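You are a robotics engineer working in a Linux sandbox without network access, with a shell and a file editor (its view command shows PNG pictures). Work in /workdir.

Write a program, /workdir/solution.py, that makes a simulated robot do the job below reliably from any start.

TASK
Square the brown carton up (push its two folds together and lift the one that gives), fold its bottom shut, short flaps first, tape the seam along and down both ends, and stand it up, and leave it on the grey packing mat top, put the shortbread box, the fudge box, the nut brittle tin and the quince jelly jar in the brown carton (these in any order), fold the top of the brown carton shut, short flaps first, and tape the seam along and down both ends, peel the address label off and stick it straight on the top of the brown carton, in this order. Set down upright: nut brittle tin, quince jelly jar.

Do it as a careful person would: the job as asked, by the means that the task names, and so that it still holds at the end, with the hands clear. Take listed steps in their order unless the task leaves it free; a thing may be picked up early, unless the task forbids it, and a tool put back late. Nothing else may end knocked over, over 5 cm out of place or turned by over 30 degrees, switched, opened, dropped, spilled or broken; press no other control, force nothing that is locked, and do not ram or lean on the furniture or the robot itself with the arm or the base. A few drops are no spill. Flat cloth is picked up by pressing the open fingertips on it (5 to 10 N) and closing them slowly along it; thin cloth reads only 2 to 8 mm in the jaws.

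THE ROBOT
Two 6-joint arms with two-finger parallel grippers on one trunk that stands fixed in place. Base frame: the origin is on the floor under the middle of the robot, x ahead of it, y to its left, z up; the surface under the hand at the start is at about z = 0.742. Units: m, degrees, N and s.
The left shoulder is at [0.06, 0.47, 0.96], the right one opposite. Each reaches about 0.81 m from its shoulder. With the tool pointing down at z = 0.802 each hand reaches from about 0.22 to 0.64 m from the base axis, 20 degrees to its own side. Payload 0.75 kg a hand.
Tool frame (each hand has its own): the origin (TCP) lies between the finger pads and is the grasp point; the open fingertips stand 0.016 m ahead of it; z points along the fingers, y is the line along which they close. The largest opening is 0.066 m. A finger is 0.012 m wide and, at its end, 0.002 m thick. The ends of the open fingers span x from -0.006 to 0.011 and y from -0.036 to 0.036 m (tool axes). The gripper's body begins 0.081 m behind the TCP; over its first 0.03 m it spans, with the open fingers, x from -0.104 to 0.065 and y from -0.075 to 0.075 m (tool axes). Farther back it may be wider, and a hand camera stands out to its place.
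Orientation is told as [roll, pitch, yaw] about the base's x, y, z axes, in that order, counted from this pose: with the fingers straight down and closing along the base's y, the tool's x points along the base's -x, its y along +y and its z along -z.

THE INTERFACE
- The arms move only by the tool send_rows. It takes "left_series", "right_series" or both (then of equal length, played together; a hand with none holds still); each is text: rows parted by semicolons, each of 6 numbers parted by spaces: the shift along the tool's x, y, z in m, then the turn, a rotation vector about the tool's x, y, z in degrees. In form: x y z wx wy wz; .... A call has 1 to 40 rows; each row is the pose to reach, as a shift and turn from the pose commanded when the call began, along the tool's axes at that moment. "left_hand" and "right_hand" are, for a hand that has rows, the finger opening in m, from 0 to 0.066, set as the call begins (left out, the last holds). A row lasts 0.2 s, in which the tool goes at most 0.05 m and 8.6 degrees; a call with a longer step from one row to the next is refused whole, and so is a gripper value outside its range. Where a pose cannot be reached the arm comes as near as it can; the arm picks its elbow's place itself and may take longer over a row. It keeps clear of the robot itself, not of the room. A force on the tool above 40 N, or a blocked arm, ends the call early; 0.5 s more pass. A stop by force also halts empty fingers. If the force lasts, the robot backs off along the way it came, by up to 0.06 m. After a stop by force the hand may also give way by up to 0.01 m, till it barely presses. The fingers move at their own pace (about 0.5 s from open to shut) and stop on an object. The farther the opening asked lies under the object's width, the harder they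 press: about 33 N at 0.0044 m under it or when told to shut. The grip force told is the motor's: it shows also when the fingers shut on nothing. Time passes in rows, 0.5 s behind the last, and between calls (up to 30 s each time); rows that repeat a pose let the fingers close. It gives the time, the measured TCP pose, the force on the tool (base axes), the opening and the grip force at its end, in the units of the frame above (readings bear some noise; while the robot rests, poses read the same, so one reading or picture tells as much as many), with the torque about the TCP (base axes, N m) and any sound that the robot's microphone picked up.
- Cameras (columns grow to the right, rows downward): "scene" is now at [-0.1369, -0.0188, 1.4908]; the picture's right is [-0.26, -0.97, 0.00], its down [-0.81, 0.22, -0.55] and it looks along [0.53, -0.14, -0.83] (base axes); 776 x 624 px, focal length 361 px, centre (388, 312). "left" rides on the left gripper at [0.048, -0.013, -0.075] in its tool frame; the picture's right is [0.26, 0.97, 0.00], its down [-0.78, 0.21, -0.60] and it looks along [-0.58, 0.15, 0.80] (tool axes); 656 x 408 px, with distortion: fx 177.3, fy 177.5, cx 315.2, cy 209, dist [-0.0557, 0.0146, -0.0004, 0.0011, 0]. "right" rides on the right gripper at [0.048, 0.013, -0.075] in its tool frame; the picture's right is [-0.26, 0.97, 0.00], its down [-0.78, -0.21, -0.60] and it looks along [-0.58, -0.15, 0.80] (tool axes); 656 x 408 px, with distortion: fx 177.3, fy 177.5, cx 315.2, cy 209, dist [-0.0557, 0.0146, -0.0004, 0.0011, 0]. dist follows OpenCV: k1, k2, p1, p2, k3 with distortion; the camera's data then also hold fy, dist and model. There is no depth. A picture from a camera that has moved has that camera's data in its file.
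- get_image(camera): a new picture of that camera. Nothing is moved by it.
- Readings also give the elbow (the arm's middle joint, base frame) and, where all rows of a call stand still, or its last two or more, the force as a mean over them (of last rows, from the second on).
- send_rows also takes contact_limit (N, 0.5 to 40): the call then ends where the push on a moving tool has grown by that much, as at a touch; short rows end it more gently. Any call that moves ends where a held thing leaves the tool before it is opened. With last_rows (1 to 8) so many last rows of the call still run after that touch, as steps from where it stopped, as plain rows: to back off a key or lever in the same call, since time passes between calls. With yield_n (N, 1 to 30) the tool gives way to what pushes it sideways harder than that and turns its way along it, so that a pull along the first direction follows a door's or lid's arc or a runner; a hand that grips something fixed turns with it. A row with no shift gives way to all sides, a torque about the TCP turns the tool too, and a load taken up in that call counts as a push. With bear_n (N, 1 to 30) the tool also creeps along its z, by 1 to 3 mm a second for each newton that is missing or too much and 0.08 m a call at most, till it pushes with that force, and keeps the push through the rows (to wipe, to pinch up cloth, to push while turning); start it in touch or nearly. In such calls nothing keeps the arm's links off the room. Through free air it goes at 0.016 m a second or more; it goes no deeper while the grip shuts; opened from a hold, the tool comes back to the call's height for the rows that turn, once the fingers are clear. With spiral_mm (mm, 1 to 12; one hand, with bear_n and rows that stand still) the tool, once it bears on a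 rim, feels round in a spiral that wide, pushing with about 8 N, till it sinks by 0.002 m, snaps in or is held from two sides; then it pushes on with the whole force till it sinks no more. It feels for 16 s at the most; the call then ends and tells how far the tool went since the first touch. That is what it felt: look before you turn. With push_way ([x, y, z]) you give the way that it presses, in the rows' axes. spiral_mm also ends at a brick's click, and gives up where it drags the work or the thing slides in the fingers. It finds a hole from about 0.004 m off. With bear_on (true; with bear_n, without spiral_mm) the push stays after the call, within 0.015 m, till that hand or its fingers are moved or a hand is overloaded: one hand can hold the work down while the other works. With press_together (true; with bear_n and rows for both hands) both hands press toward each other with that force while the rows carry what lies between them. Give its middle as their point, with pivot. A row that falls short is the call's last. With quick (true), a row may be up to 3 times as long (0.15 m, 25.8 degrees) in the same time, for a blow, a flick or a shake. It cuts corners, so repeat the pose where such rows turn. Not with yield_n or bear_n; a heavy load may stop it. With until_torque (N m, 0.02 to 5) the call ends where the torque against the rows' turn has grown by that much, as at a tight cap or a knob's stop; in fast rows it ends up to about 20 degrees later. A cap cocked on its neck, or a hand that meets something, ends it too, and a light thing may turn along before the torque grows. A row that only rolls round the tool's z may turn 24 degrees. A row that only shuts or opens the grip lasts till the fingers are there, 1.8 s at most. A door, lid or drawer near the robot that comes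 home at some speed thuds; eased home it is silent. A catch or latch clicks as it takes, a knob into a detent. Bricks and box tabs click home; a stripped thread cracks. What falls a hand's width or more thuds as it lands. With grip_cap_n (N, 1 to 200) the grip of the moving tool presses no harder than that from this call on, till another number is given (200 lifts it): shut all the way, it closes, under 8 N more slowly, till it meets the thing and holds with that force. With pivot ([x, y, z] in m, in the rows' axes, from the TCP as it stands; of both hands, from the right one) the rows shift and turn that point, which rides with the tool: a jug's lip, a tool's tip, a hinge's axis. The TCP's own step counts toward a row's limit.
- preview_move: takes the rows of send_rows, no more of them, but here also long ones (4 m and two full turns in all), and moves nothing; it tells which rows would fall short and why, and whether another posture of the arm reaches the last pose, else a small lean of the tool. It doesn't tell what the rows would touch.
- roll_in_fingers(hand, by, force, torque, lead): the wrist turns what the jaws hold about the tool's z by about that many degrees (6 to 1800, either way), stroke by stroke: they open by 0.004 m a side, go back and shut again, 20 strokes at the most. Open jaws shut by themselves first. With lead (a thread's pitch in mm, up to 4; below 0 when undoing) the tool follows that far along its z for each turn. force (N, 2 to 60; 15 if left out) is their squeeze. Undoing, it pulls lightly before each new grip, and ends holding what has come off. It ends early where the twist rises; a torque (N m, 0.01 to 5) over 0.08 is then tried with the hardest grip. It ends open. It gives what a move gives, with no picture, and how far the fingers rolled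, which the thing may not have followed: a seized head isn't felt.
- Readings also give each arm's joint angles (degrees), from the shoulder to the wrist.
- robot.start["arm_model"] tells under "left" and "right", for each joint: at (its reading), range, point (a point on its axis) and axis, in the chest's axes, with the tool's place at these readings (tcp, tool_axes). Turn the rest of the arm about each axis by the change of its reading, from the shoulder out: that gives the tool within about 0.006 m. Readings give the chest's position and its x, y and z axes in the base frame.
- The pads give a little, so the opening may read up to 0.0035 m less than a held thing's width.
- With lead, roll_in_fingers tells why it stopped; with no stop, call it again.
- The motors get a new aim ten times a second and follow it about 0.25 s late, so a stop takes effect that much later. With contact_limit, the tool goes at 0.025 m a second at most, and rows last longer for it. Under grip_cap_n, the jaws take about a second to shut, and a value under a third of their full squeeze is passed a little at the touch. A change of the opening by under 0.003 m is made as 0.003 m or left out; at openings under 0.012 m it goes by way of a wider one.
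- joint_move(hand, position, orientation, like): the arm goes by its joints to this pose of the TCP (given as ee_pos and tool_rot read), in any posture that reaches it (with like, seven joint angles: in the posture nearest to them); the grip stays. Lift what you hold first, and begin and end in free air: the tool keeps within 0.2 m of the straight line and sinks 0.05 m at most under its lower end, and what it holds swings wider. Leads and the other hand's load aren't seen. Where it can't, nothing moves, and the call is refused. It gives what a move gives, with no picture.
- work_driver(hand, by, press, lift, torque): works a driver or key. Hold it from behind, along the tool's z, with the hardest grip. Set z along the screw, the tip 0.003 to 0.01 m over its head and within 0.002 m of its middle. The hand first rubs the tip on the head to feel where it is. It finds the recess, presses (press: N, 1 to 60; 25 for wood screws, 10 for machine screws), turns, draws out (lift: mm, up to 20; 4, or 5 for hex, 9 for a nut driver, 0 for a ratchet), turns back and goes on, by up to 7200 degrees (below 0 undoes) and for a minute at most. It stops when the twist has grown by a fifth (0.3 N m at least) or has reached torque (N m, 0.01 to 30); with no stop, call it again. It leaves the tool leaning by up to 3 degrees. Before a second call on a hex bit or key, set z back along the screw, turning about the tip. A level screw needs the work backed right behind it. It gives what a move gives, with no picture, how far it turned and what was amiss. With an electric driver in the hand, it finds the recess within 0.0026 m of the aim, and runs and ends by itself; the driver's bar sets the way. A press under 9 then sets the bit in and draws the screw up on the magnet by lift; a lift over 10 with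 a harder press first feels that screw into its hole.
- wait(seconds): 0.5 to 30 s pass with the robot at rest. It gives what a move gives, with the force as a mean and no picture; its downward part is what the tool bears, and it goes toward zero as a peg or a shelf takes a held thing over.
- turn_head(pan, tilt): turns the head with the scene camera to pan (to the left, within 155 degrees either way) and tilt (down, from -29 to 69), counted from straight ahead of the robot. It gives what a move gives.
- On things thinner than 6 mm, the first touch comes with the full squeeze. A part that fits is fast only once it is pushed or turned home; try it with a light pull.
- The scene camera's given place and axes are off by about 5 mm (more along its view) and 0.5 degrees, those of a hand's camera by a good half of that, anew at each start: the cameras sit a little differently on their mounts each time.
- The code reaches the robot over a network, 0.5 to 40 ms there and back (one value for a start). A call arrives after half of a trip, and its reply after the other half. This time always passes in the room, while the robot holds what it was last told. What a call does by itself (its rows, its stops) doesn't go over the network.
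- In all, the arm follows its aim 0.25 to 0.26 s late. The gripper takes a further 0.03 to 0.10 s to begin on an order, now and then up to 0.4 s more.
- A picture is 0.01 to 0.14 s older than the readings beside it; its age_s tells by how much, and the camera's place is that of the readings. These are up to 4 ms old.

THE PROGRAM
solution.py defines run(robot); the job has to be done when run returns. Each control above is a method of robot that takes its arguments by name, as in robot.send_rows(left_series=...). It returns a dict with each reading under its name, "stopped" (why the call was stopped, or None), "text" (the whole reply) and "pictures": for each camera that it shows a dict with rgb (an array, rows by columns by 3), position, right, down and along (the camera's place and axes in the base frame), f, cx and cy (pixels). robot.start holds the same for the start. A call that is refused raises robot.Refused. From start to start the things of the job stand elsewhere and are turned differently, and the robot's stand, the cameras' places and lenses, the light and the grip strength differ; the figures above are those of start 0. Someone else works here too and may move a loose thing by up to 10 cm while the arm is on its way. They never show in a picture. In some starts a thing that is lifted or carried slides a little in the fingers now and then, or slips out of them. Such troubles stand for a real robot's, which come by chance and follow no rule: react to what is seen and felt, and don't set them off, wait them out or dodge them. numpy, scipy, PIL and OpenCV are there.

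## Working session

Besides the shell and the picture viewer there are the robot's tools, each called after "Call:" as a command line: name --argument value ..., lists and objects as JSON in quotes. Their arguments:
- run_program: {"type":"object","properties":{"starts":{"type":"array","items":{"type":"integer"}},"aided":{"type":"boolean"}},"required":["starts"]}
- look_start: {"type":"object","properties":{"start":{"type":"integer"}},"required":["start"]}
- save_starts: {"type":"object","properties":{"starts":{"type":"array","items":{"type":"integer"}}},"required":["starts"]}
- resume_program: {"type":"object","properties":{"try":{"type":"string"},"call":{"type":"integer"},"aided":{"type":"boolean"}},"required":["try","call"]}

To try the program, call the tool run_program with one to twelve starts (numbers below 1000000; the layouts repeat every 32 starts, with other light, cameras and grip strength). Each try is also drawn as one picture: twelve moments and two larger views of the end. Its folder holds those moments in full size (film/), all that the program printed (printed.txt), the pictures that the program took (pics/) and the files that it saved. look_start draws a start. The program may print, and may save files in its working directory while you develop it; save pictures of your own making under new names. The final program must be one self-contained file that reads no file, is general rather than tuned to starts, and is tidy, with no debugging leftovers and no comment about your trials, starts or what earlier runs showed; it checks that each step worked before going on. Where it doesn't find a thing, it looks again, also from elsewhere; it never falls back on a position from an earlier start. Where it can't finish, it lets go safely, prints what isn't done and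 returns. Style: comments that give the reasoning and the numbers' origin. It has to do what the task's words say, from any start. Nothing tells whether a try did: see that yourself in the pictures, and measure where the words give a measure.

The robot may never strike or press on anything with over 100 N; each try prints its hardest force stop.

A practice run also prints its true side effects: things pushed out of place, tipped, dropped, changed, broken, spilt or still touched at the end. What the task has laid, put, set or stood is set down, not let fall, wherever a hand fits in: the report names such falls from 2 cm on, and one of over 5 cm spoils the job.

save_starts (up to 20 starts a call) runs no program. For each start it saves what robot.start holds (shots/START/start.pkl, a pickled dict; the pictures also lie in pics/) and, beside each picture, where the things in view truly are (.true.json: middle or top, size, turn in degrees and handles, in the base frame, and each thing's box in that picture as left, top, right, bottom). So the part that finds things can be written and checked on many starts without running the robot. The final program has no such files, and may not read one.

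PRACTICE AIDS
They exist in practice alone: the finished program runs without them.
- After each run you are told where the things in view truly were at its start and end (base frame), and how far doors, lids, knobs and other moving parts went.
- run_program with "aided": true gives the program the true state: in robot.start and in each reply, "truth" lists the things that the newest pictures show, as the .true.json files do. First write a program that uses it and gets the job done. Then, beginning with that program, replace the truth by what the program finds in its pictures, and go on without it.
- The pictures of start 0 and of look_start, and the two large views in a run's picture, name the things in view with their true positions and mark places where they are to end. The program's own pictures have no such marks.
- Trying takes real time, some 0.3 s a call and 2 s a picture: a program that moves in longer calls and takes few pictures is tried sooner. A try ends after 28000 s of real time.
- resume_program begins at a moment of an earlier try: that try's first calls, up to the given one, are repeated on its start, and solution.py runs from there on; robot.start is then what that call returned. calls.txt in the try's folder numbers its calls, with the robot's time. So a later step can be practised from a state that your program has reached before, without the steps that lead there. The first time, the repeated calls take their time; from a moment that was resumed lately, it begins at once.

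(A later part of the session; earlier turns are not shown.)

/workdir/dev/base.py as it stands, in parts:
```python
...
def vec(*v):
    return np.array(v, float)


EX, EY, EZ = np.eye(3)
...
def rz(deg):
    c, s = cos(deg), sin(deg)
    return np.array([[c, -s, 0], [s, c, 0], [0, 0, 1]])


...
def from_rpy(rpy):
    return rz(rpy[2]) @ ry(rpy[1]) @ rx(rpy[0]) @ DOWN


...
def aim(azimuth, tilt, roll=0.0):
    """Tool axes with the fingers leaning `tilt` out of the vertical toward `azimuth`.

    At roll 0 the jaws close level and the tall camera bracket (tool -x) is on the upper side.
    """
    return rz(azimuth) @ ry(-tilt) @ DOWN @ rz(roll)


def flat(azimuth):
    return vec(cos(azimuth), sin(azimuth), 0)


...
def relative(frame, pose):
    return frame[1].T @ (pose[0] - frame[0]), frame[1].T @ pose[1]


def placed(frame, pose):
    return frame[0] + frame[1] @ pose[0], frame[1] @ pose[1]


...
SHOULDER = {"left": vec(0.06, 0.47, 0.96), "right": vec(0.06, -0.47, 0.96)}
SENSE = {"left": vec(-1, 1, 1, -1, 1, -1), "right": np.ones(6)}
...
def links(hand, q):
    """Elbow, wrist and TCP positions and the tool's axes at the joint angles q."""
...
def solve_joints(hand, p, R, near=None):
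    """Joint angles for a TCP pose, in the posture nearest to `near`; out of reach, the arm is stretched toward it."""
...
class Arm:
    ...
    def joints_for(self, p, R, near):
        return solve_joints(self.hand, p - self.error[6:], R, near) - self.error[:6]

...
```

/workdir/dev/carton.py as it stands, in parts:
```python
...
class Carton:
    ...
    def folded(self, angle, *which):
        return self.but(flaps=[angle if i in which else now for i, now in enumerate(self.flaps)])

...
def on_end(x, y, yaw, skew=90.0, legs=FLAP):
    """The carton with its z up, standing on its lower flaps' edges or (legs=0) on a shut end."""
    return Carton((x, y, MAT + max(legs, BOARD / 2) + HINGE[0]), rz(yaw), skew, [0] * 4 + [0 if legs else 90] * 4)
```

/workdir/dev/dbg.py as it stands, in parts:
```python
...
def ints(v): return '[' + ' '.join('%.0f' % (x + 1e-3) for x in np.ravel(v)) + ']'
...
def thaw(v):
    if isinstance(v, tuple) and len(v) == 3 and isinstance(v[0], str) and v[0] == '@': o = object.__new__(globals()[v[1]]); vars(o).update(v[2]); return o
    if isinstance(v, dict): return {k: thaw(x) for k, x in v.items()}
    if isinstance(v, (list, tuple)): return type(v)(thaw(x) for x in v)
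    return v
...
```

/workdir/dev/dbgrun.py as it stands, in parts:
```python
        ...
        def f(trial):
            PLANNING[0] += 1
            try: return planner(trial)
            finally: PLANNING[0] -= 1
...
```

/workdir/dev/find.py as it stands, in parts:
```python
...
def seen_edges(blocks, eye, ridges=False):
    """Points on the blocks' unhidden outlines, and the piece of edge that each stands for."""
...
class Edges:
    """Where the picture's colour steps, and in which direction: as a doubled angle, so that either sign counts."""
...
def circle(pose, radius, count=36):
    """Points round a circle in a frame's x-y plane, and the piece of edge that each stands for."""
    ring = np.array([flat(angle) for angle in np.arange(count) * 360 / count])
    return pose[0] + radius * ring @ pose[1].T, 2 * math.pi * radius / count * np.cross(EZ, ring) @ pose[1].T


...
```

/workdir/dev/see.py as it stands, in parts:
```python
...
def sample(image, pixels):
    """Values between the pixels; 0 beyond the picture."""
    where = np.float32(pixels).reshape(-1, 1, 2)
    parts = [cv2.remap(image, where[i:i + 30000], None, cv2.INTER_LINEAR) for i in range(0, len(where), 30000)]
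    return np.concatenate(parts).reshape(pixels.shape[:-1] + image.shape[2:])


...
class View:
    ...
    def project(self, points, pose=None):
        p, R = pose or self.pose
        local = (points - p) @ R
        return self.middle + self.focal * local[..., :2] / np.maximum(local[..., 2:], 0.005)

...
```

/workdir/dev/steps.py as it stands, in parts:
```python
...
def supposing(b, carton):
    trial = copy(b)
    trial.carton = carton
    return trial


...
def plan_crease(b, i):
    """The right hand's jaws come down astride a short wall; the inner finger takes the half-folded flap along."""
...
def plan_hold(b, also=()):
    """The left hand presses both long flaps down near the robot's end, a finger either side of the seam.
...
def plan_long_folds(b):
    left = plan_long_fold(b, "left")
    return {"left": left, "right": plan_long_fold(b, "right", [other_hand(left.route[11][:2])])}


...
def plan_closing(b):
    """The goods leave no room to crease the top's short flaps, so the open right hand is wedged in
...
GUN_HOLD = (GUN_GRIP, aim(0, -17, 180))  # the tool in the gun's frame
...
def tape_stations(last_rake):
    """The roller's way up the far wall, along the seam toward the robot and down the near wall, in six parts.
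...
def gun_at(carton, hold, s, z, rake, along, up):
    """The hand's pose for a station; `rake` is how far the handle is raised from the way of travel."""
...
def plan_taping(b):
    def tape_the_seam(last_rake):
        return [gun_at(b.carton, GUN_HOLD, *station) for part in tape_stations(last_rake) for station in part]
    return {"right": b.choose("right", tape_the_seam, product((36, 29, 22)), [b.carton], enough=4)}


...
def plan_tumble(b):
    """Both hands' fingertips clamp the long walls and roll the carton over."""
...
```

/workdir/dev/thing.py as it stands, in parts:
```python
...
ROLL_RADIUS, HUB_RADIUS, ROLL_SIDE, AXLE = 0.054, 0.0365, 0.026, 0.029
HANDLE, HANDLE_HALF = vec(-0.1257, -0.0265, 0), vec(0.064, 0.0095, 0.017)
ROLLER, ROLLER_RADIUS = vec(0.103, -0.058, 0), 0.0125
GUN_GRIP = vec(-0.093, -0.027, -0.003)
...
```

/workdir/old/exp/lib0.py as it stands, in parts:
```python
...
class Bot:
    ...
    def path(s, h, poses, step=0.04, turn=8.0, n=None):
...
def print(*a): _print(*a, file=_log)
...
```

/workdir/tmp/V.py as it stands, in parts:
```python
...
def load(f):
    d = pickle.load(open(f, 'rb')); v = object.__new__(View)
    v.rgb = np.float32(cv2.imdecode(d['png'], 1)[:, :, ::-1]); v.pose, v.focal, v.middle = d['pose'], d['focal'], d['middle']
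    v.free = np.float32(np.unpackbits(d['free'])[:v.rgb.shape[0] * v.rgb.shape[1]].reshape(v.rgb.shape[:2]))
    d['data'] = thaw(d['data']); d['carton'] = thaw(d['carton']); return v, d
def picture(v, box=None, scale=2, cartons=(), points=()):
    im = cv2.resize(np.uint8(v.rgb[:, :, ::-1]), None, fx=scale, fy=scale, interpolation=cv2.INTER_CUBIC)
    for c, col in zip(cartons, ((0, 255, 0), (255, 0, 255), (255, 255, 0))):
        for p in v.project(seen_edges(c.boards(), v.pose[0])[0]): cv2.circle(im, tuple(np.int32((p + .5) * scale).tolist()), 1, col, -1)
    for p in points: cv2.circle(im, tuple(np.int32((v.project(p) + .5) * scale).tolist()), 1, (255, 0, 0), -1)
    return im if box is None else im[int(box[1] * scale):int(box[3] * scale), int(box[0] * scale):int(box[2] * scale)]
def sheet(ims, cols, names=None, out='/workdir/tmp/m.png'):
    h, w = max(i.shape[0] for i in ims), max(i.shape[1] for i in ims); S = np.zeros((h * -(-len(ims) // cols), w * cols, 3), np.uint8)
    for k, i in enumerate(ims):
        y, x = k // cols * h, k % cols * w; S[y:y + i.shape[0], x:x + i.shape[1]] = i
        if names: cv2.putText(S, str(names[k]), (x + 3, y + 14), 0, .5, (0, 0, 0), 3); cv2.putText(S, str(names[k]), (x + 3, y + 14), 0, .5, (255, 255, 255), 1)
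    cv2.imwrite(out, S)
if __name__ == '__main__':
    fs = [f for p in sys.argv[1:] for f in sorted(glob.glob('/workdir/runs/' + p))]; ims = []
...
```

```bash
cd /workdir; ls runs/077_start18/pics | grep right.json | tail -5; cat runs/077_start18/pics/$(ls runs/077_start18/pics | grep right.json | tail -1); echo; cat > tmp/a2.py <<'E'
exec(open('/workdir/tmp/V.py').read().split("if __name__")[0])
S = pickle.load(open('shots/0/start.pkl','rb'))
pic = S['pictures']['right']; T = vec(*S['right_ee_pos']), from_rpy(S['right_tool_rot'])
def campose(j): return vec(*j['position']), Rotation.from_matrix(np.column_stack([j['right'], j['down'], j['along']])).as_matrix()
rel = relative(campose(pic), T)
for s in (18, 8, 1, 10):
    m = pickle.load(open('runs/077_start%d/mark_5.pkl' % s, 'rb')); arm = thaw(m['body'])['arm']['right']
    fs = sorted(glob.glob('runs/077_start%d/views/*_hold.pkl' % s))
    js = sorted(glob.glob('runs/077_start%d/pics/*_right.json' % s))
    js = [j for j in js if 'true' not in j]
    # the first hold picture has the fingers up
    poses = [placed(campose(json.load(open(j))), rel) for j in js]
    k = next(i for i, p in enumerate(poses) if p[1][2, 2] > -0.2 and p[0][2] > 1.0 and i > 8)
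    print('==', s, arm.error.round(2))
    st = [x for part in tape_stations(36) for x in part]
    for i in range(1, 4):
        if k + i >= len(poses) or i >= len(fs): break
        v, d = load(fs[i - 1]); hold = d['data'][0]; c = d['carton']
        goal = gun_at(c, hold, *st[i - 1]); qg = arm.joints_for(*goal[:2], vec(10, 40, 60, -60, -60, 80))
        q = solve_joints('right', *poses[k + i], qg)
        print(js[k+i][-16:], 'goal', ints(1000*goal[0]), qg.round(1), 'read-goal', (q - qg).round(1))
E
python3 tmp/a2.py
```

```text
242_right.json
257_right.json
263_right.json
268_right.json
270_right.json
{"position": [0.6118, -0.252, 0.9415], "right": [-0.7253, 0.1614, 0.6693], "down": [0.1135, -0.9309, 0.3474], "along": [0.679, 0.3279, 0.6568], "f": 177.3, "cx": 315.2, "cy": 209.0, "fy": 177.5, "dist": [-0.0557, 0.0146, -0.0004, 0.0011, 0], "model": "radial", "age_s": 0.046}
== 18 [-0.82 -0.1  -0.16  0.93  2.62  1.51  0.   -0.   -0.  ]
s/263_right.json goal [686 -232 1147] [  8.4  43.8  57.6 -60.8 -65.9  79.7] read-goal [-0.1  1.1  1.8 -0.8  1.   1.1]
s/268_right.json goal [696 -236 1026] [  8.9  52.1  65.8 -51.5 -70.1  75.9] read-goal [-0.1 -0.2 -0.  -0.5  0.9 -0.1]
s/270_right.json goal [682 -230 1028] [  9.8  49.2  71.1 -50.2 -71.1  73.4] read-goal [-0.2  2.7  0.1 -0.3  0.6 -0.2]
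== 8 [-0.42  0.    0.59 -0.32  1.03 -1.23  0.   -0.    0.  ]
s/289_right.json goal [667 -188 1148] [ 12.6  40.4  62.  -59.3 -59.9  79.8] read-goal [-0.3  0.5  1.8 -1.3  1.   0.8]
s/293_right.json goal [675 -191 1024] [ 11.6  48.6  66.4 -60.6 -62.7  82.9] read-goal [-0.2 -0.5  0.2 -1.1  0.2  1. ]
s/295_right.json goal [661 -186 1026] [ 12.4  45.8  70.9 -60.2 -62.9  80.8] read-goal [-0.5  2.3  0.2 -0.5  0.3  0.2]
== 1 [ 0.47 -0.07  0.52 -1.29 -2.13 -2.11 -0.    0.    0.  ]
s/281_right.json goal [671 -194 1148] [ 11.4  42.9  60.  -53.8 -59.5  77.5] read-goal [-0.  -0.7  0.6 -1.   0.8  1.7]
s/284_right.json goal [681 -198 1026] [ 11.8  51.9  66.9 -45.3 -64.7  73.9] read-goal [-0.  -0.7  0.9 -0.1  0.6  1.1]
s/286_right.json goal [668 -193 1030] [ 12.6  49.3  71.3 -44.3 -65.5  71.8] read-goal [-0.5 -0.5  0.7 -0.4  0.4  0.9]
== 10 [-0.49  0.    0.22  1.34  0.4  -1.23 -0.   -0.    0.  ]
s/255_right.json goal [673 -276 1146] [  4.4  36.1  70.4 -60.  -63.6  77.4] read-goal [-0.2 -0.1 -0.5 -1.1  1.   1. ]
s/258_right.json goal [682 -280 1025] [  4.8  46.1  76.6 -51.5 -69.2  73.2] read-goal [-0.2 -0.3  0.  -0.5  0.8  0.5]
s/260_right.json goal [669 -274 1028] [  6.   43.9  81.3 -48.6 -70.4  70.5] read-goal [-0.4  0.2 -0.2 -0.8  0.6 -0.1]
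```

```bash
cd /workdir; cat tmp/D.py; cat > tmp/a3.py <<'E'
exec(open('/workdir/tmp/V.py').read().split("if __name__")[0])
m = pickle.load(open('runs/077_start18/mark_5_207.pkl', 'rb')); b = object.__new__(Body); vars(b).update(thaw(m['body'])); b.things = {}
def load_(hand, q, gun=None):
    e, w, p, R = links(hand, q); ax = rz((q*SENSE[hand])[0])[:, 1]
    return np.cross(EZ, w + R[:, 2] * 0.1 + 0.6 * w + 1.2 * e - 2.8 * SHOULDER[hand] + (0 if gun is None else 0.58 * (gun - SHOULDER[hand]))) @ ax
def room(f):
    try: r = f(); return min(p.room for p in r.values()) if isinstance(r, dict) else r.room
    except NoWay: return -99
PLANNING[0] = 1
for x in (0.45,):
  for y in (-0.08, -0.11, -0.14, -0.17, -0.20):
    for yaw in (-20, -28, -36, -44, -52):
        c = on_end(x, y, yaw, 89).folded(100, 1, 3); shut = c.folded(90, 0, 1, 2, 3); t = supposing(b, shut); o = supposing(b, c)
        top = supposing(b, on_end(x, y, yaw, 90, 0).folded(75, 1, 3).folded(-54, 0, 2)); topshut = supposing(b, top.carton.folded(90, 0, 1, 2, 3))
        L = []
        for tt in (t, topshut):
            try:
                pl = plan_taping(tt)['right']; q = pl.posture; ls = []
                for pose in pl.route:
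                    q = solve_joints('right', *pose[:2], q); g = placed(pose[:2], relative(GUN_HOLD, (np.zeros(3), np.eye(3))))[0]; ls.append(load_('right', q, g))
                L.append('tape %3.0f rake %d load %.2f@%d end %.2f' % (pl.room, pl.option[0], max(ls), np.argmax(ls), max(ls[15:])))
            except NoWay: L.append('tape none'.ljust(37))
        print(x, y, yaw, L[0], 'hold %3.0f folds %3.0f crease %3.0f %3.0f tumble %3.0f' % (room(lambda: plan_hold(t)), room(lambda: plan_long_folds(o)), room(lambda: plan_crease(o, 1)), room(lambda: plan_crease(o, 3)), room(lambda: plan_tumble(t))), '| top', L[1], 'close %3.0f' % room(lambda: plan_closing(top)))
E
time python3 tmp/a3.py
```

```text
"""load the dev build at a fake mark: D.py N K code"""
import sys,os,pickle
N,K=int(sys.argv[1]),sys.argv[2]; os.environ['FAKE']=str(N); os.makedirs('/tmp/d',exist_ok=True); os.chdir('/tmp/d')
exec(open('/workdir/solution.py').read()); _log=sys.stdout
m=pickle.load(open(K if '/' in K else '/workdir/tmp/fake/%d/mark_%s.pkl'%(N,K),'rb')); b=object.__new__(Body); vars(b).update(thaw(m['body']))
def attempt(f,*a):
    try: return f(*a)
    except Stuck as e: print(e)
exec(sys.argv[3])
0.45 -0.08 -20 tape  16 rake 36 load 1.68@1 end 1.11 hold   8 folds  26 crease -99  17 tumble   8 | top tape   7 rake 36 load 1.70@1 end 1.16 close  12
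0.45 -0.08 -28 tape  22 rake 36 load 1.59@1 end 1.15 hold  10 folds  17 crease   8  17 tumble -99 | top tape  15 rake 36 load 1.61@1 end 1.21 close   9
0.45 -0.08 -36 tape  22 rake 36 load 1.49@1 end 1.24 hold  16 folds  27 crease   8  11 tumble -99 | top tape  16 rake 36 load 1.52@1 end 1.29 close  -1
0.45 -0.08 -44 tape  22 rake 36 load 1.39@1 end 1.33 hold   7 folds  20 crease  12  11 tumble -99 | top tape  16 rake 36 load 1.43@1 end 1.38 close -99
0.45 -0.08 -52 tape  22 rake 36 load 1.43@29 end 1.43 hold -99 folds -99 crease  12  11 tumble -99 | top tape  16 rake 36 load 1.47@29 end 1.47 close -99
0.45 -0.11 -20 tape  17 rake 36 load 1.65@1 end 1.04 hold  10 folds  23 crease   8  17 tumble   3 | top tape   9 rake 36 load 1.67@1 end 1.10 close  13
0.45 -0.11 -28 tape  22 rake 36 load 1.56@1 end 1.07 hold  13 folds  16 crease   8  17 tumble -99 | top tape  16 rake 36 load 1.59@1 end 1.14 close   9
0.45 -0.11 -36 tape  22 rake 36 load 1.46@1 end 1.16 hold  16 folds  23 crease  12  17 tumble -99 | top tape  16 rake 36 load 1.50@1 end 1.22 close   2
0.45 -0.11 -44 tape  22 rake 36 load 1.36@1 end 1.25 hold -99 folds   4 crease   8  17 tumble -99 | top tape  16 rake 36 load 1.41@1 end 1.30 close -99
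0.45 -0.11 -52 tape  22 rake 36 load 1.35@29 end 1.35 hold -99 folds -99 crease  18  11 tumble -99 | top tape  16 rake 36 load 1.39@27 end 1.39 close -99
0.45 -0.14 -20 tape  18 rake 36 load 1.63@1 end 0.98 hold  12 folds  17 crease   8  17 tumble -99 | top tape  10 rake 36 load 1.65@1 end 1.04 close  12
0.45 -0.14 -28 tape  22 rake 36 load 1.54@1 end 0.99 hold  15 folds  22 crease  12  17 tumble -99 | top tape  16 rake 36 load 1.57@1 end 1.07 close  10
0.45 -0.14 -36 tape  22 rake 36 load 1.44@1 end 1.08 hold   7 folds  17 crease   9  17 tumble -99 | top tape  16 rake 36 load 1.48@1 end 1.15 close   6
0.45 -0.14 -44 tape  22 rake 36 load 1.35@1 end 1.17 hold -99 folds -99 crease  18  17 tumble -99 | top tape  16 rake 36 load 1.39@1 end 1.23 close -99
0.45 -0.14 -52 tape  22 rake 36 load 1.27@27 end 1.27 hold -99 folds -99 crease  18  17 tumble -99 | top tape  16 rake 36 load 1.32@27 end 1.32 close -99
0.45 -0.17 -20 tape  19 rake 36 load 1.61@1 end 0.92 hold  14 folds  19 crease  12  17 tumble -99 | top tape   8 rake 36 load 1.63@1 end 0.99 close   6
0.45 -0.17 -28 tape  22 rake 36 load 1.52@1 end 0.92 hold  13 folds  15 crease  10  17 tumble -99 | top tape  13 rake 36 load 1.55@1 end 1.00 close   8
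0.45 -0.17 -36 tape  22 rake 36 load 1.43@1 end 1.00 hold -99 folds   4 crease  18  17 tumble -99 | top tape  16 rake 36 load 1.47@1 end 1.08 close -99
0.45 -0.17 -44 tape  22 rake 36 load 1.33@1 end 1.09 hold -99 folds -99 crease  18  17 tumble -99 | top tape  16 rake 36 load 1.38@1 end 1.16 close -99
0.45 -0.17 -52 tape  22 rake 36 load 1.23@1 end 1.19 hold -99 folds -99 crease  18  17 tumble -99 | top tape  16 rake 36 load 1.29@1 end 1.24 close -99
0.45 -0.2 -20 tape  19 rake 36 load 1.60@1 end 0.87 hold   9 folds  10 crease  11  17 tumble -99 | top tape   4 rake 36 load 1.62@1 end 0.94 close   3
0.45 -0.2 -28 tape  22 rake 36 load 1.51@1 end 0.86 hold -99 folds -99 crease  18  17 tumble -99 | top tape   9 rake 36 load 1.54@1 end 0.94 close  -3
0.45 -0.2 -36 tape  22 rake 36 load 1.42@1 end 0.92 hold -99 folds -99 crease  18  17 tumble -99 | top tape  14 rake 36 load 1.46@1 end 1.01 close -99
0.45 -0.2 -44 tape  22 rake 36 load 1.33@1 end 1.02 hold -99 folds -99 crease  18  17 tumble -99 | top tape  16 rake 36 load 1.37@1 end 1.09 close -99
0.45 -0.2 -52 tape  22 rake 36 load 1.23@1 end 1.11 hold -99 folds -99 crease  18  17 tumble -99 | top tape  16 rake 36 load 1.28@1 end 1.17 close -99
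real	0m4.028s
user	0m4.058s
sys	0m0.088s
```

```bash
cd /workdir; for s in 5 24 29 1 0 10; do echo == $s; grep -h -A10 'tape_the_seam' runs/077_start$s/log.txt | grep 'tape_the\| st \[-1[26]6 \(50\|-50 118 4\|-35\)' | cut -c1-120; done
```

```text
== 5
r tape_the_seam room 8 [36] [9 36 69 -58 -56 75] 
#238 st [-166 50 105 0 0] [-164 -5 50 106 1] [-165 -14 47 105 7] m0.95 F[7 1 -4] 
#243 st [-126 -50 118 4 1] [-127 -2 -53 117 0] [-124 -16 -53 117 5] m0.91 F[12 -1 -9] 
#247 st [-126 -35 118 8 2] [-128 4 -42 110 1] [-126 -12 -46 111 8] m0.78 F[11 -1 -9] rip
r tape_the_seam room 10 [36] [10 36 68 -59 -56 76] 
#360 st [-166 50 105 0 0] [-165 -6 50 106 2] [-164 -19 47 106 10] m0.89 F[12 2 -5] 
#366 st [-126 -50 118 4 1] [-129 -1 -53 116 0] [-127 -18 -55 117 7] m0.87 F[15 1 -8] 
#370 st [-126 -35 118 8 2] [-127 4 -39 111 1] [-127 -11 -41 111 8] m0.79 F[5 -2 -9] 
r tape_the_seam room 17 [36] [10 31 77 -53 -54 68] 
#470 st [-166 50 105 0 0] [-165 -4 50 106 2] [-164 -16 49 106 7] m0.94 F[3 0 -7] 
#476 st [-126 -50 118 4 1] [-128 -1 -55 117 1] [-125 -13 -55 117 6] m0.93 F[12 -1 -9] 
#480 st [-126 -35 118 8 2] [-126 5 -41 112 1] [-124 -8 -42 112 6] m0.89 F[11 -2 -8] rip
r tape_the_seam room 19 [36] [8 35 83 -50 -63 60] 
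#865 st [-166 50 105 0 0] [-167 -4 51 105 1] [-166 -13 49 105 5] m0.95 F[1 0 -8] 
#870 st [-126 -50 118 4 1] [-133 -5 -54 116 1] [-131 -15 -53 116 4] m0.91 F[12 -1 -9] rip
#874 st [-126 -35 118 8 2] [-133 3 -46 108 1] [-131 -3 -47 109 5] m0.82 F[12 -1 -10] snap, rip
== 24
r tape_the_seam room 22 [36] [12 32 74 -56 -56 72] 
#264 st [-166 50 105 0 0] [-167 -8 53 105 2] [-163 -7 54 106 2] m0.81 F[-4 -1 -2] 
#269 st [-126 -50 118 4 1] [-128 -1 -52 117 1] [-126 -0 -52 117 1] m0.92 F[12 1 -8] 
#273 st [-126 -35 118 8 2] [-127 3 -42 111 2] [-126 4 -43 110 2] m0.81 F[12 1 -9] rip
r tape_the_seam room 16 [36] [8 37 81 -49 -62 60] 
#611 st [-166 50 105 0 0] [-166 -6 50 105 2] [-165 -6 50 105 2] m0.94 F[-5 -1 -2] 
#616 st [-126 -50 118 4 1] [-130 -3 -54 116 1] [-129 -4 -53 116 1] m0.96 F[11 -0 -10] rip
#620 st [-126 -35 118 8 2] [-129 3 -45 109 2] [-127 3 -45 110 1] m0.89 F[10 -2 -10] snap, rip
r tape_the_seam room 16 [36] [8 37 81 -49 -62 59] 
#741 st [-166 50 105 0 0] [-166 -11 52 105 3] [-163 -11 52 106 3] m0.92 F[8 2 -5] 
#746 st [-126 -50 118 4 1] [-129 -1 -53 116 1] [-127 -2 -51 116 0] m0.93 F[11 -0 -9] 
#750 st [-126 -35 118 8 2] [-128 1 -43 110 2] [-127 2 -43 110 1] m0.88 F[11 -0 -10] snap, rip
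r tape_the_seam room 16 [36] [8 37 81 -49 -62 60] 
#864 st [-166 50 105 0 0] [-164 -7 53 106 2] [-161 -8 53 106 3] m0.95 F[10 1 -8] 
#869 st [-126 -50 118 4 1] [-130 -2 -54 116 1] [-128 -6 -54 116 1] m0.96 F[11 -1 -9] 
#873 st [-126 -35 118 8 2] [-131 6 -45 109 1] [-128 3 -46 109 2] m0.88 F[10 -2 -9] snap, rip
== 29
r tape_the_seam room 20 [36] [4 41 59 -66 -64 86] 
#302 st [-166 50 105 0 0] [-162 -14 47 106 5] [-160 -11 45 106 3] m0.85 F[2 -0 -8] 
#308 st [-126 -50 118 4 1] [-129 -2 -53 116 1] [-127 0 -54 116 -1] m0.76 F[14 -0 -9] 
#312 st [-126 -35 118 8 2] [-125 4 -39 113 1] [-124 6 -41 112 0] m0.63 F[14 -0 -9] rip
r tape_the_seam room 16 [36] [9 39 77 -51 -61 62] 
#669 st [-166 50 105 0 0] [-163 -12 44 106 4] [-162 -9 42 105 2] m0.69 F[10 3 -7] 
#674 st [-126 -50 118 4 1] [-130 -0 -51 116 -0] [-129 -1 -53 115 -1] m0.79 F[12 -0 -10] 
#678 st [-126 -35 118 8 2] [-128 -8 -43 109 4] [-127 -3 -44 109 2] m0.79 F[9 0 -10] snap, rip
== 1
r tape_the_seam room 20 [36] [11 42 58 -64 -59 84] 
#252 st [-166 50 105 0 0] [-160 -5 53 107 2] [-158 -6 50 106 2] m0.97 F[3 1 -7] 
#257 st [-126 -50 118 4 1] [-129 -5 -49 117 1] [-128 -6 -50 116 1] m0.89 F[13 0 -7] 
#261 st [-126 -35 118 8 2] [-129 4 -40 111 1] [-129 2 -43 110 1] m0.73 F[13 0 -10] 
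r tape_the_seam room 16 [36] [9 39 78 -51 -62 62] 
#638 st [-166 50 105 0 0] [-163 -3 53 106 1] [-162 -4 51 105 1] m0.98 F[2 0 -8] 
#643 st [-126 -50 118 4 1] [-130 -5 -52 116 1] [-130 -6 -53 115 1] m0.97 F[12 -1 -10] rip
#647 st [-126 -35 118 8 2] [-131 2 -46 109 2] [-130 2 -47 109 2] m0.91 F[11 -1 -10] snap, rip
== 0
r tape_the_seam room 10 [36] [10 37 67 -59 -56 76] 
#260 st [-166 50 105 0 0] [-165 -4 49 106 1] [-162 -6 47 106 3] m0.93 F[8 2 -6] 
#266 st [-126 -50 118 4 1] [-129 -0 -53 117 0] [-127 -8 -55 117 2] m0.90 F[13 0 -9] 
#270 st [-126 -35 118 8 2] [-129 5 -42 111 1] [-127 0 -44 111 3] m0.80 F[13 0 -8] rip
== 10
r tape_the_seam room 8 [36] [3 36 69 -62 -62 79] 
#228 st [-166 50 105 0 0] [-164 -7 52 106 2] [-164 -10 50 106 2] m0.97 F[10 1 -4] 
#233 st [-126 -50 118 4 1] [-128 -1 -54 117 0] [-126 -3 -54 117 0] m0.94 F[12 -0 -9] 
#237 st [-126 -35 118 8 2] [-129 1 -40 111 2] [-127 1 -41 111 2] m0.89 F[12 -0 -9] rip
r tape_the_seam room 16 [36] [9 35 85 -50 -64 60] 
#623 st [-166 50 105 0 0] [-163 -6 52 106 2] [-164 -6 50 105 2] m0.95 F[1 1 -9] 
#628 st [-126 -50 118 4 1] [-130 -5 -55 115 1] [-128 -7 -55 116 1] m0.93 F[11 0 -9] 
#632 st [-126 -35 118 8 2] [-134 0 -46 108 2] [-129 -6 -45 109 3] m0.85 F[11 -1 -9] snap, rip
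```

```bash
cd /workdir; python3 tmp/V.py '077_start14/views/02[47]*_hold.pkl' '077_start14/views/031*_hold.pkl' '077_start8/views/026[06]_hold.pkl' '077_start29/views/0312_hold.pkl'
```

```text
(no output)
```

View /workdir/tmp/m.png

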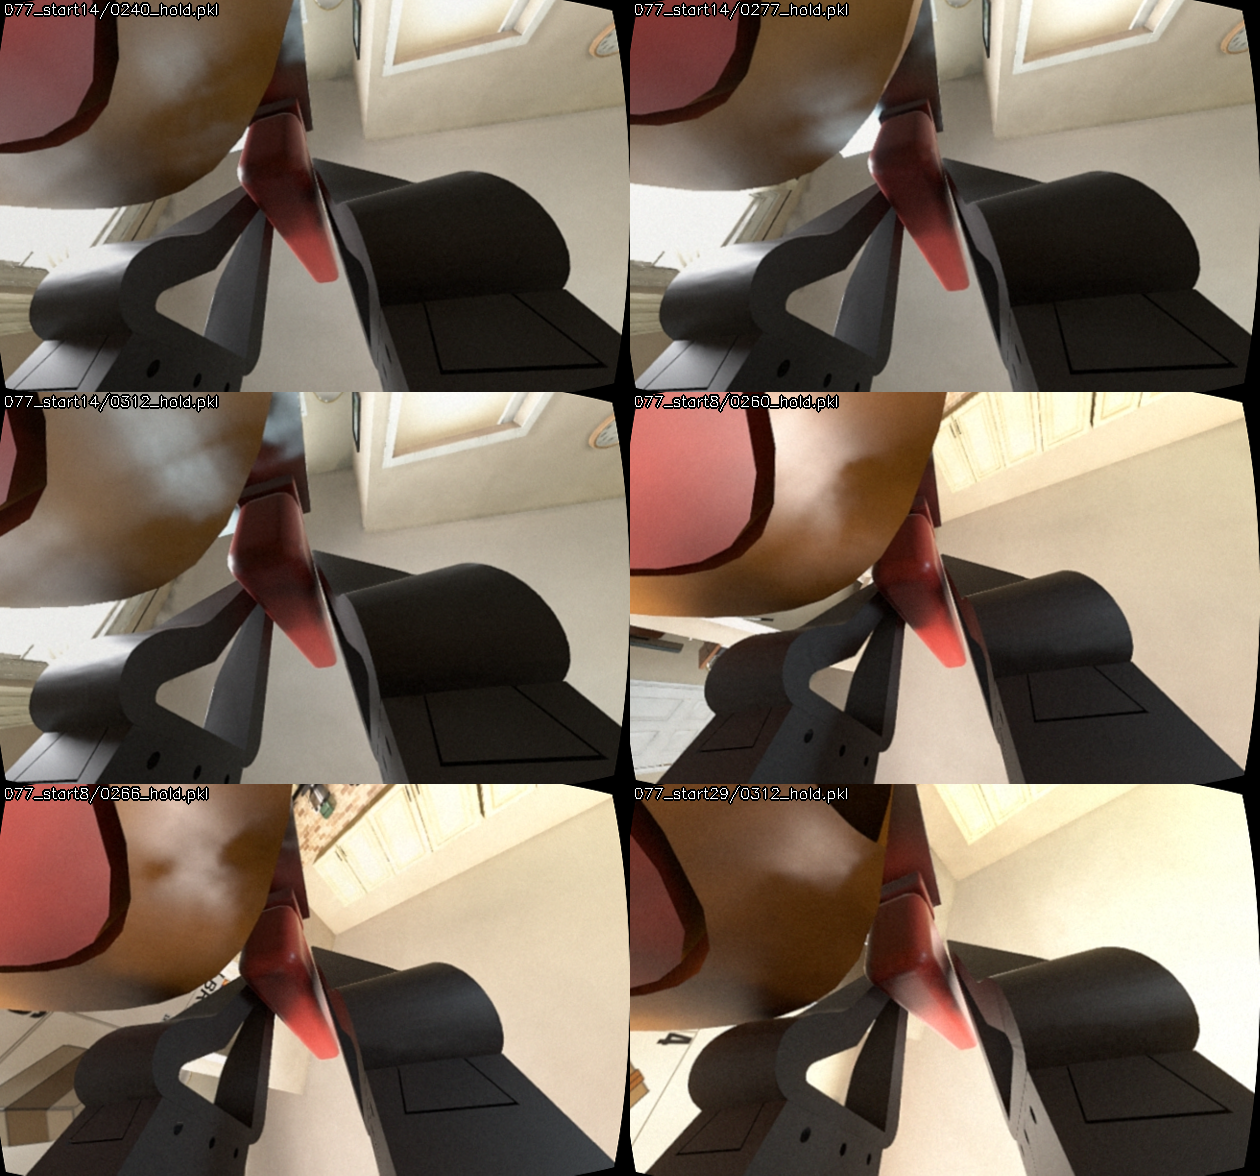

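```bash
cd /workdir; cat > tmp/a4.py <<'E'
exec(open('/workdir/tmp/V.py').read().split("if __name__")[0])
ims = []; names = []
for f in ['077_start10/views/0231_hold.pkl', '077_start5/views/0243_hold.pkl', '077_start1/views/0275_hold.pkl', '077_start24/views/0310_hold.pkl']:
    f = 'runs/' + f
    if not os.path.exists(f): f = min(glob.glob(f[:-13] + '*_hold.pkl'), key=lambda g: abs(int(g[-13:-9]) - int(f[-13:-9])))
    v, d = load(f); hold, match, true = d['data']
    im = picture(v, None, 1.6)
    for h, col in ((hold, (0, 255, 0)), (true, (255, 255, 0))):
        cam = placed(h, v.pose); v2 = copy(v); v2.pose = cam
        pts = [circle((vec(0, 0, z), np.eye(3)), r, 90)[0] for z, r in ((ROLL_SIDE, HUB_RADIUS), (ROLL_SIDE, ROLL_RADIUS), (-ROLL_SIDE, ROLL_RADIUS))]
        pts.append(seen_edges((HANDLE[None], np.eye(3)[None], HANDLE_HALF[None]), cam[0])[0])
        for p in v2.project(np.vstack(pts)):
            if np.abs(p).max() < 2000: cv2.circle(im, tuple(np.int32((p + .5) * 1.6).tolist()), 1, col, -1)
    ims.append(im[:520, :700]); names.append(f[5:]); print(cam[0])
sheet(ims, 2, names)
E
python3 tmp/a4.py
```

```text
[-0.0209 -0.039   0.0478]
[-0.0142 -0.0414  0.054 ]
[-0.0248 -0.0377  0.0518]
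[-0.0219 -0.0367  0.0499]
```

View /workdir/tmp/m.png

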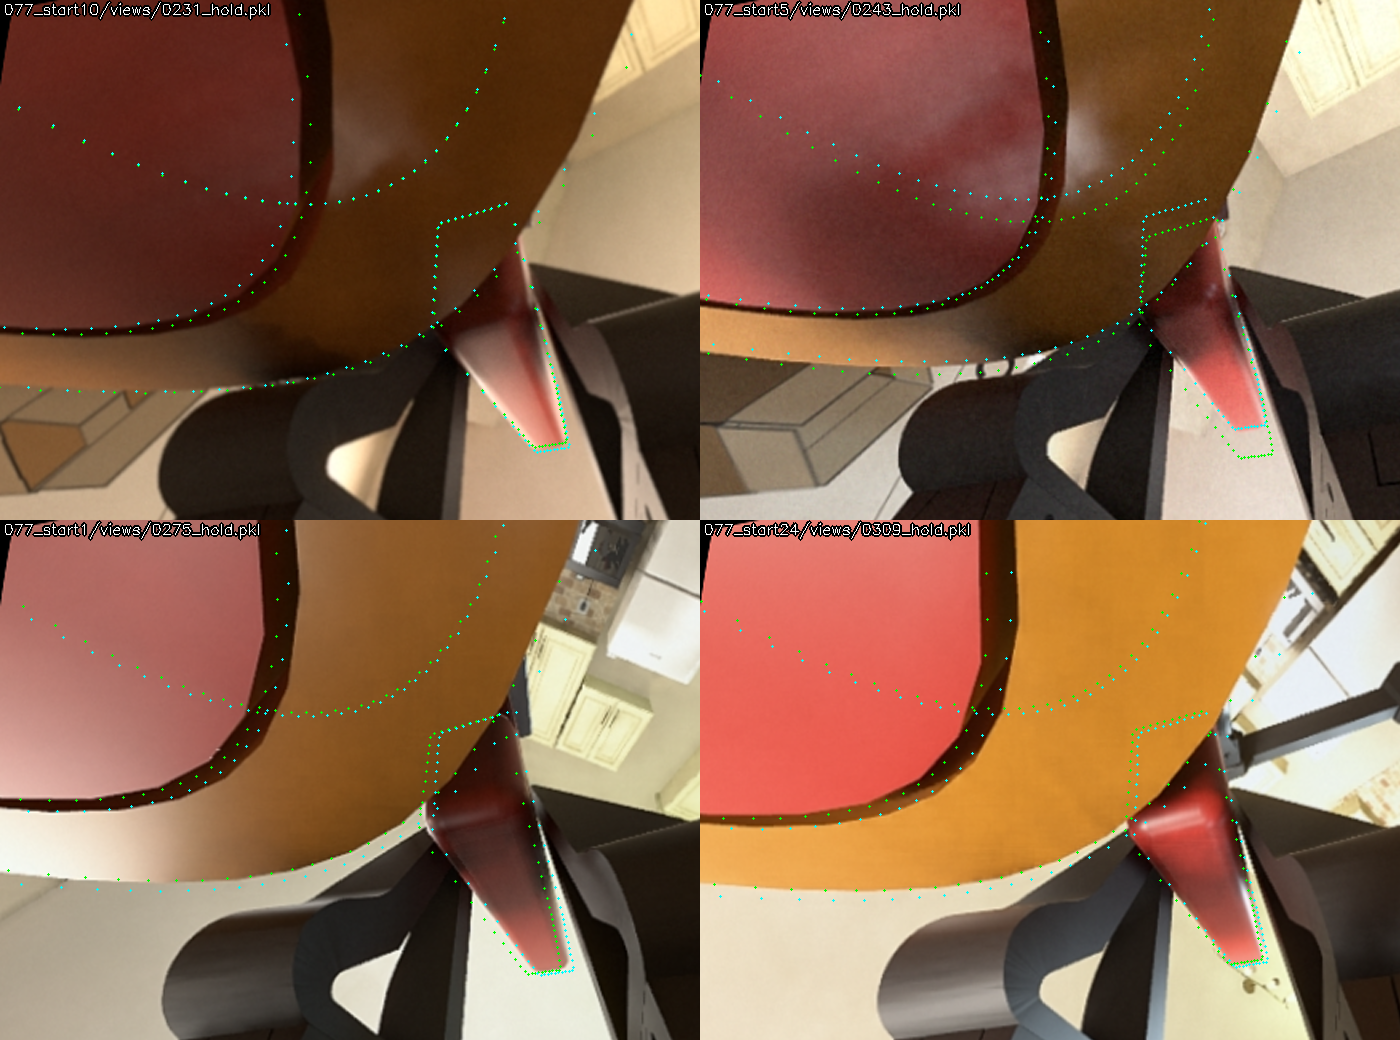

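```bash
cd /workdir; cp -r dev old/dev_077; cat > tmp/h.py <<'E'
exec(open('/workdir/tmp/V.py').read().split("if __name__")[0])
def shrunk(view, by):
    v = copy(view); v.rgb, v.free = (cv2.resize(i, None, fx=1 / by, fy=1 / by, interpolation=cv2.INTER_AREA) for i in (view.rgb, view.free))
    v.focal, v.middle = view.focal / by, (view.middle + 0.5) / by - 0.5
    return v
def showing(e, points, pieces, coarse):
    pixels = e.view.project(points)
    u, v = np.moveaxis(e.view.project(points + pieces) - pixels, -1, 0)
    field = sample(e.coarse if coarse else e.fine, pixels)
    return (field[..., 0] * (v * v - u * u) - 2 * field[..., 1] * u * v) / (u * u + v * v + 1e-9)
DIM = vec(0.035, 0.029, 0.038, 0.025, 0.054, 0.025, -0.1897, -0.017, -0.036, 0.017)
def model(D):
    ring = np.array([flat(a) for a in np.linspace(110, 230, 24)])
    P = [r * ring + z * EZ for r, z in D[:6].reshape(3, 2)]; T = [np.cross(EZ, ring)] * 3
    for y in D[7:9]:
        P.append(np.linspace((-0.08, y, D[9]), (-0.18, y, D[9]), 10)); T.append(np.tile(EX, (10, 1)))
    P.append(np.linspace((D[6], -0.021, D[9]), (D[6], -0.032, D[9]), 10)); T.append(np.tile(EY, (10, 1)))
    return np.vstack(P), 0.0005 * np.vstack(T)
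SPREAD = vec(0.005, 0.001, 0.004, 10, 7, 1)
def holds(by):
    return GUN_GRIP + by[..., :3], Rotation.from_euler('ZYX', by[..., [4, 3, 5]] * (1, -1, 1), degrees=True).as_matrix() @ aim(0, 0, 180)
def params(h):
    e = Rotation.from_matrix(h[1] @ aim(0, 0, 180).T).as_euler('ZYX', degrees=True); return np.r_[h[0] - GUN_GRIP, -e[1], e[0], e[2]]
def shows(e, by, M, coarse):
    p, R = holds(by); return showing(e, (M[0] - p[:, None]) @ R, M[1] @ R, coarse)
def search(view, start, M, spread=SPREAD, n=(4000, 1500, 1500, 800, 800, 500, 500, 300, 300), E=None):
    rng = np.random.default_rng(0); E = E or {k: Edges(shrunk(view, k)) for k in (4, 1)}
    by = start + spread * rng.normal(size=(n[0], 6))
    for (k, coarse), count in zip(((4, True), (4, True), (4, True), (4, False), (4, False), (1, True), (1, True), (1, False), (1, False)), n[1:] + (1,)):
        s = shows(E[k], by, M, coarse).mean(axis=1); s = s / max(s.max(), 1e-3) - 0.01 * (((by - start) / spread) ** 2).sum(axis=1)
        elite = by[np.argsort(-s)[:max(20, len(by) // 25)]]
        by = np.vstack([elite, elite[rng.integers(len(elite), size=count)] + 0.6 * (elite[rng.integers(len(elite), size=count)] - elite[rng.integers(len(elite), size=count)])])
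    return elite[0], shows(E[1], elite[:1], M, False)[0]
def roller(h): return relative(h, (ROLLER, np.eye(3)))[0]
def draw(v, by, M):
    p, R = holds(by); return picture(v, (0, 0, 440, 330), 1.0, points=(M[0] - p) @ R)
if __name__ == '__main__':
    fs = sorted(glob.glob('runs/077_*/views/*_hold.pkl')); print(len(fs)); ims = []; names = []
    for f in fs[::len(fs) // 12][:12]:
        v, d = load(f); hold, match, true = d['data']; M = model(DIM); t = time.time()
        by, sh = search(v, vec(0, 0, 0, -17, 0, 0), M); t = time.time() - t
        h = holds(by); print(f[5:], (by * (1000, 1000, 1000, 1, 1, 1)).round(1), 'true', (params(true) * (1000, 1000, 1000, 1, 1, 1)).round(0), 'err', ints(1000 * h[1] @ (roller(h) - roller(true))), [round(float(x.mean()), 2) for x in np.split(sh, (24, 48, 72, 82, 92))], '%.2f' % t)
        ims.append(draw(v, by, M)); names.append(f[9:].replace('views/', ''))
    sheet(ims, 3, names)
E
python3 tmp/h.py
```

```text
447
077_start0/views/0255_hold.pkl [  2.5   2.5   3.7 -17.3  -1.6  -2. ] true [ -2.   5.   5. -18.   0.   0.] err [-4 5 -2] [0.24, 0.02, 0.02, 0.0, 0.0, 0.0] 0.19
077_start1/views/0267_hold.pkl [  6.3  -0.8  -2.9  27.8 -25.4   1.4] true [ -2.   3.  -2. -19.  -1.  -1.] err [84 58 -140] [0.19, 0.11, 0.01, -0.01, 0.01, 0.19] 0.15
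077_start1/views/0671_hold.pkl [ -2.   -0.3   7.6 -10.8  -9.2  -1.5] true [ -3.   3.  -1. -17.  -1.   0.] err [7 30 -31] [0.11, 0.12, 0.01, 0.0, 0.0, 0.0] 0.15
077_start10/views/0279_hold.pkl [  0.5   0.5   2.  -15.8   0.2  -0.8] true [ -2.   2.  -1. -17.   0.  -1.] err [-2 2 -8] [0.12, 0.02, 0.01, 0.26, 0.0, 0.0] 0.16
077_start18/views/0230_hold.pkl [ 12.2  -0.6   9.8  -1.8 -13.7   0.7] true [ -1.   2.   6. -25.  -0.   1.] err [14 45 -80] [0.1, 0.1, 0.0, 0.0, 0.0, 0.0] 0.15
077_start24/views/0616_hold.pkl [ -0.7   3.7  -3.4 -40.5  10.2  -0.7] true [  4.   1.  -1. -23.  -2.  -0.] err [10 -42 62] [0.01, 0.02, 0.0, 0.24, 0.0, 0.04] 0.15
077_start24/views/0762_hold.pkl [ -2.8  -0.    0.2 -13.8  -0.6  -0.7] true [ -2.   2.  -2. -13.  -1.  -1.] err [1 0 2] [0.02, 0.26, 0.05, 0.25, 0.0, 0.0] 0.15
077_start24/views/0903_hold.pkl [ -2.9  -0.7   3.7 -12.5  -5.4  -1.2] true [ -5.   1.   0. -13.  -6.  -2.] err [-2 1 -7] [0.2, 0.01, 0.03, 0.22, 0.0, 0.0] 0.15
077_start29/views/0360_hold.pkl [ 7.  -1.7 -1.  10.  11.6  0.8] true [ -4.   4.  -5. -25.   5.  -2.] err [24 -8 -113] [0.05, 0.05, 0.02, 0.0, 0.12, 0.41] 0.13
077_start5/views/0249_hold.pkl [ -3.1  -0.9  13.   -3.7 -11.3   0.9] true [  2.   0.   7. -22.  -7.  -1.] err [16 14 -67] [0.03, 0.08, 0.02, 0.08, 0.0, 0.0] 0.14
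077_start5/views/0388_hold.pkl [ 3.   2.2  4.7 -8.2 -7.4  0. ] true [  2.   0.   9. -12.  -6.  -1.] err [0 3 -7] [0.11, 0.31, 0.09, 0.03, 0.0, 0.0] 0.13
077_start5/views/0518_hold.pkl [ -0.4   0.4  15.6 -20.   -3.   -1.3] true [ -1.  -1.   6. -18.  -0.   0.] err [1 7 -2] [0.12, 0.17, 0.01, 0.0, 0.0, 0.0] 0.14
```

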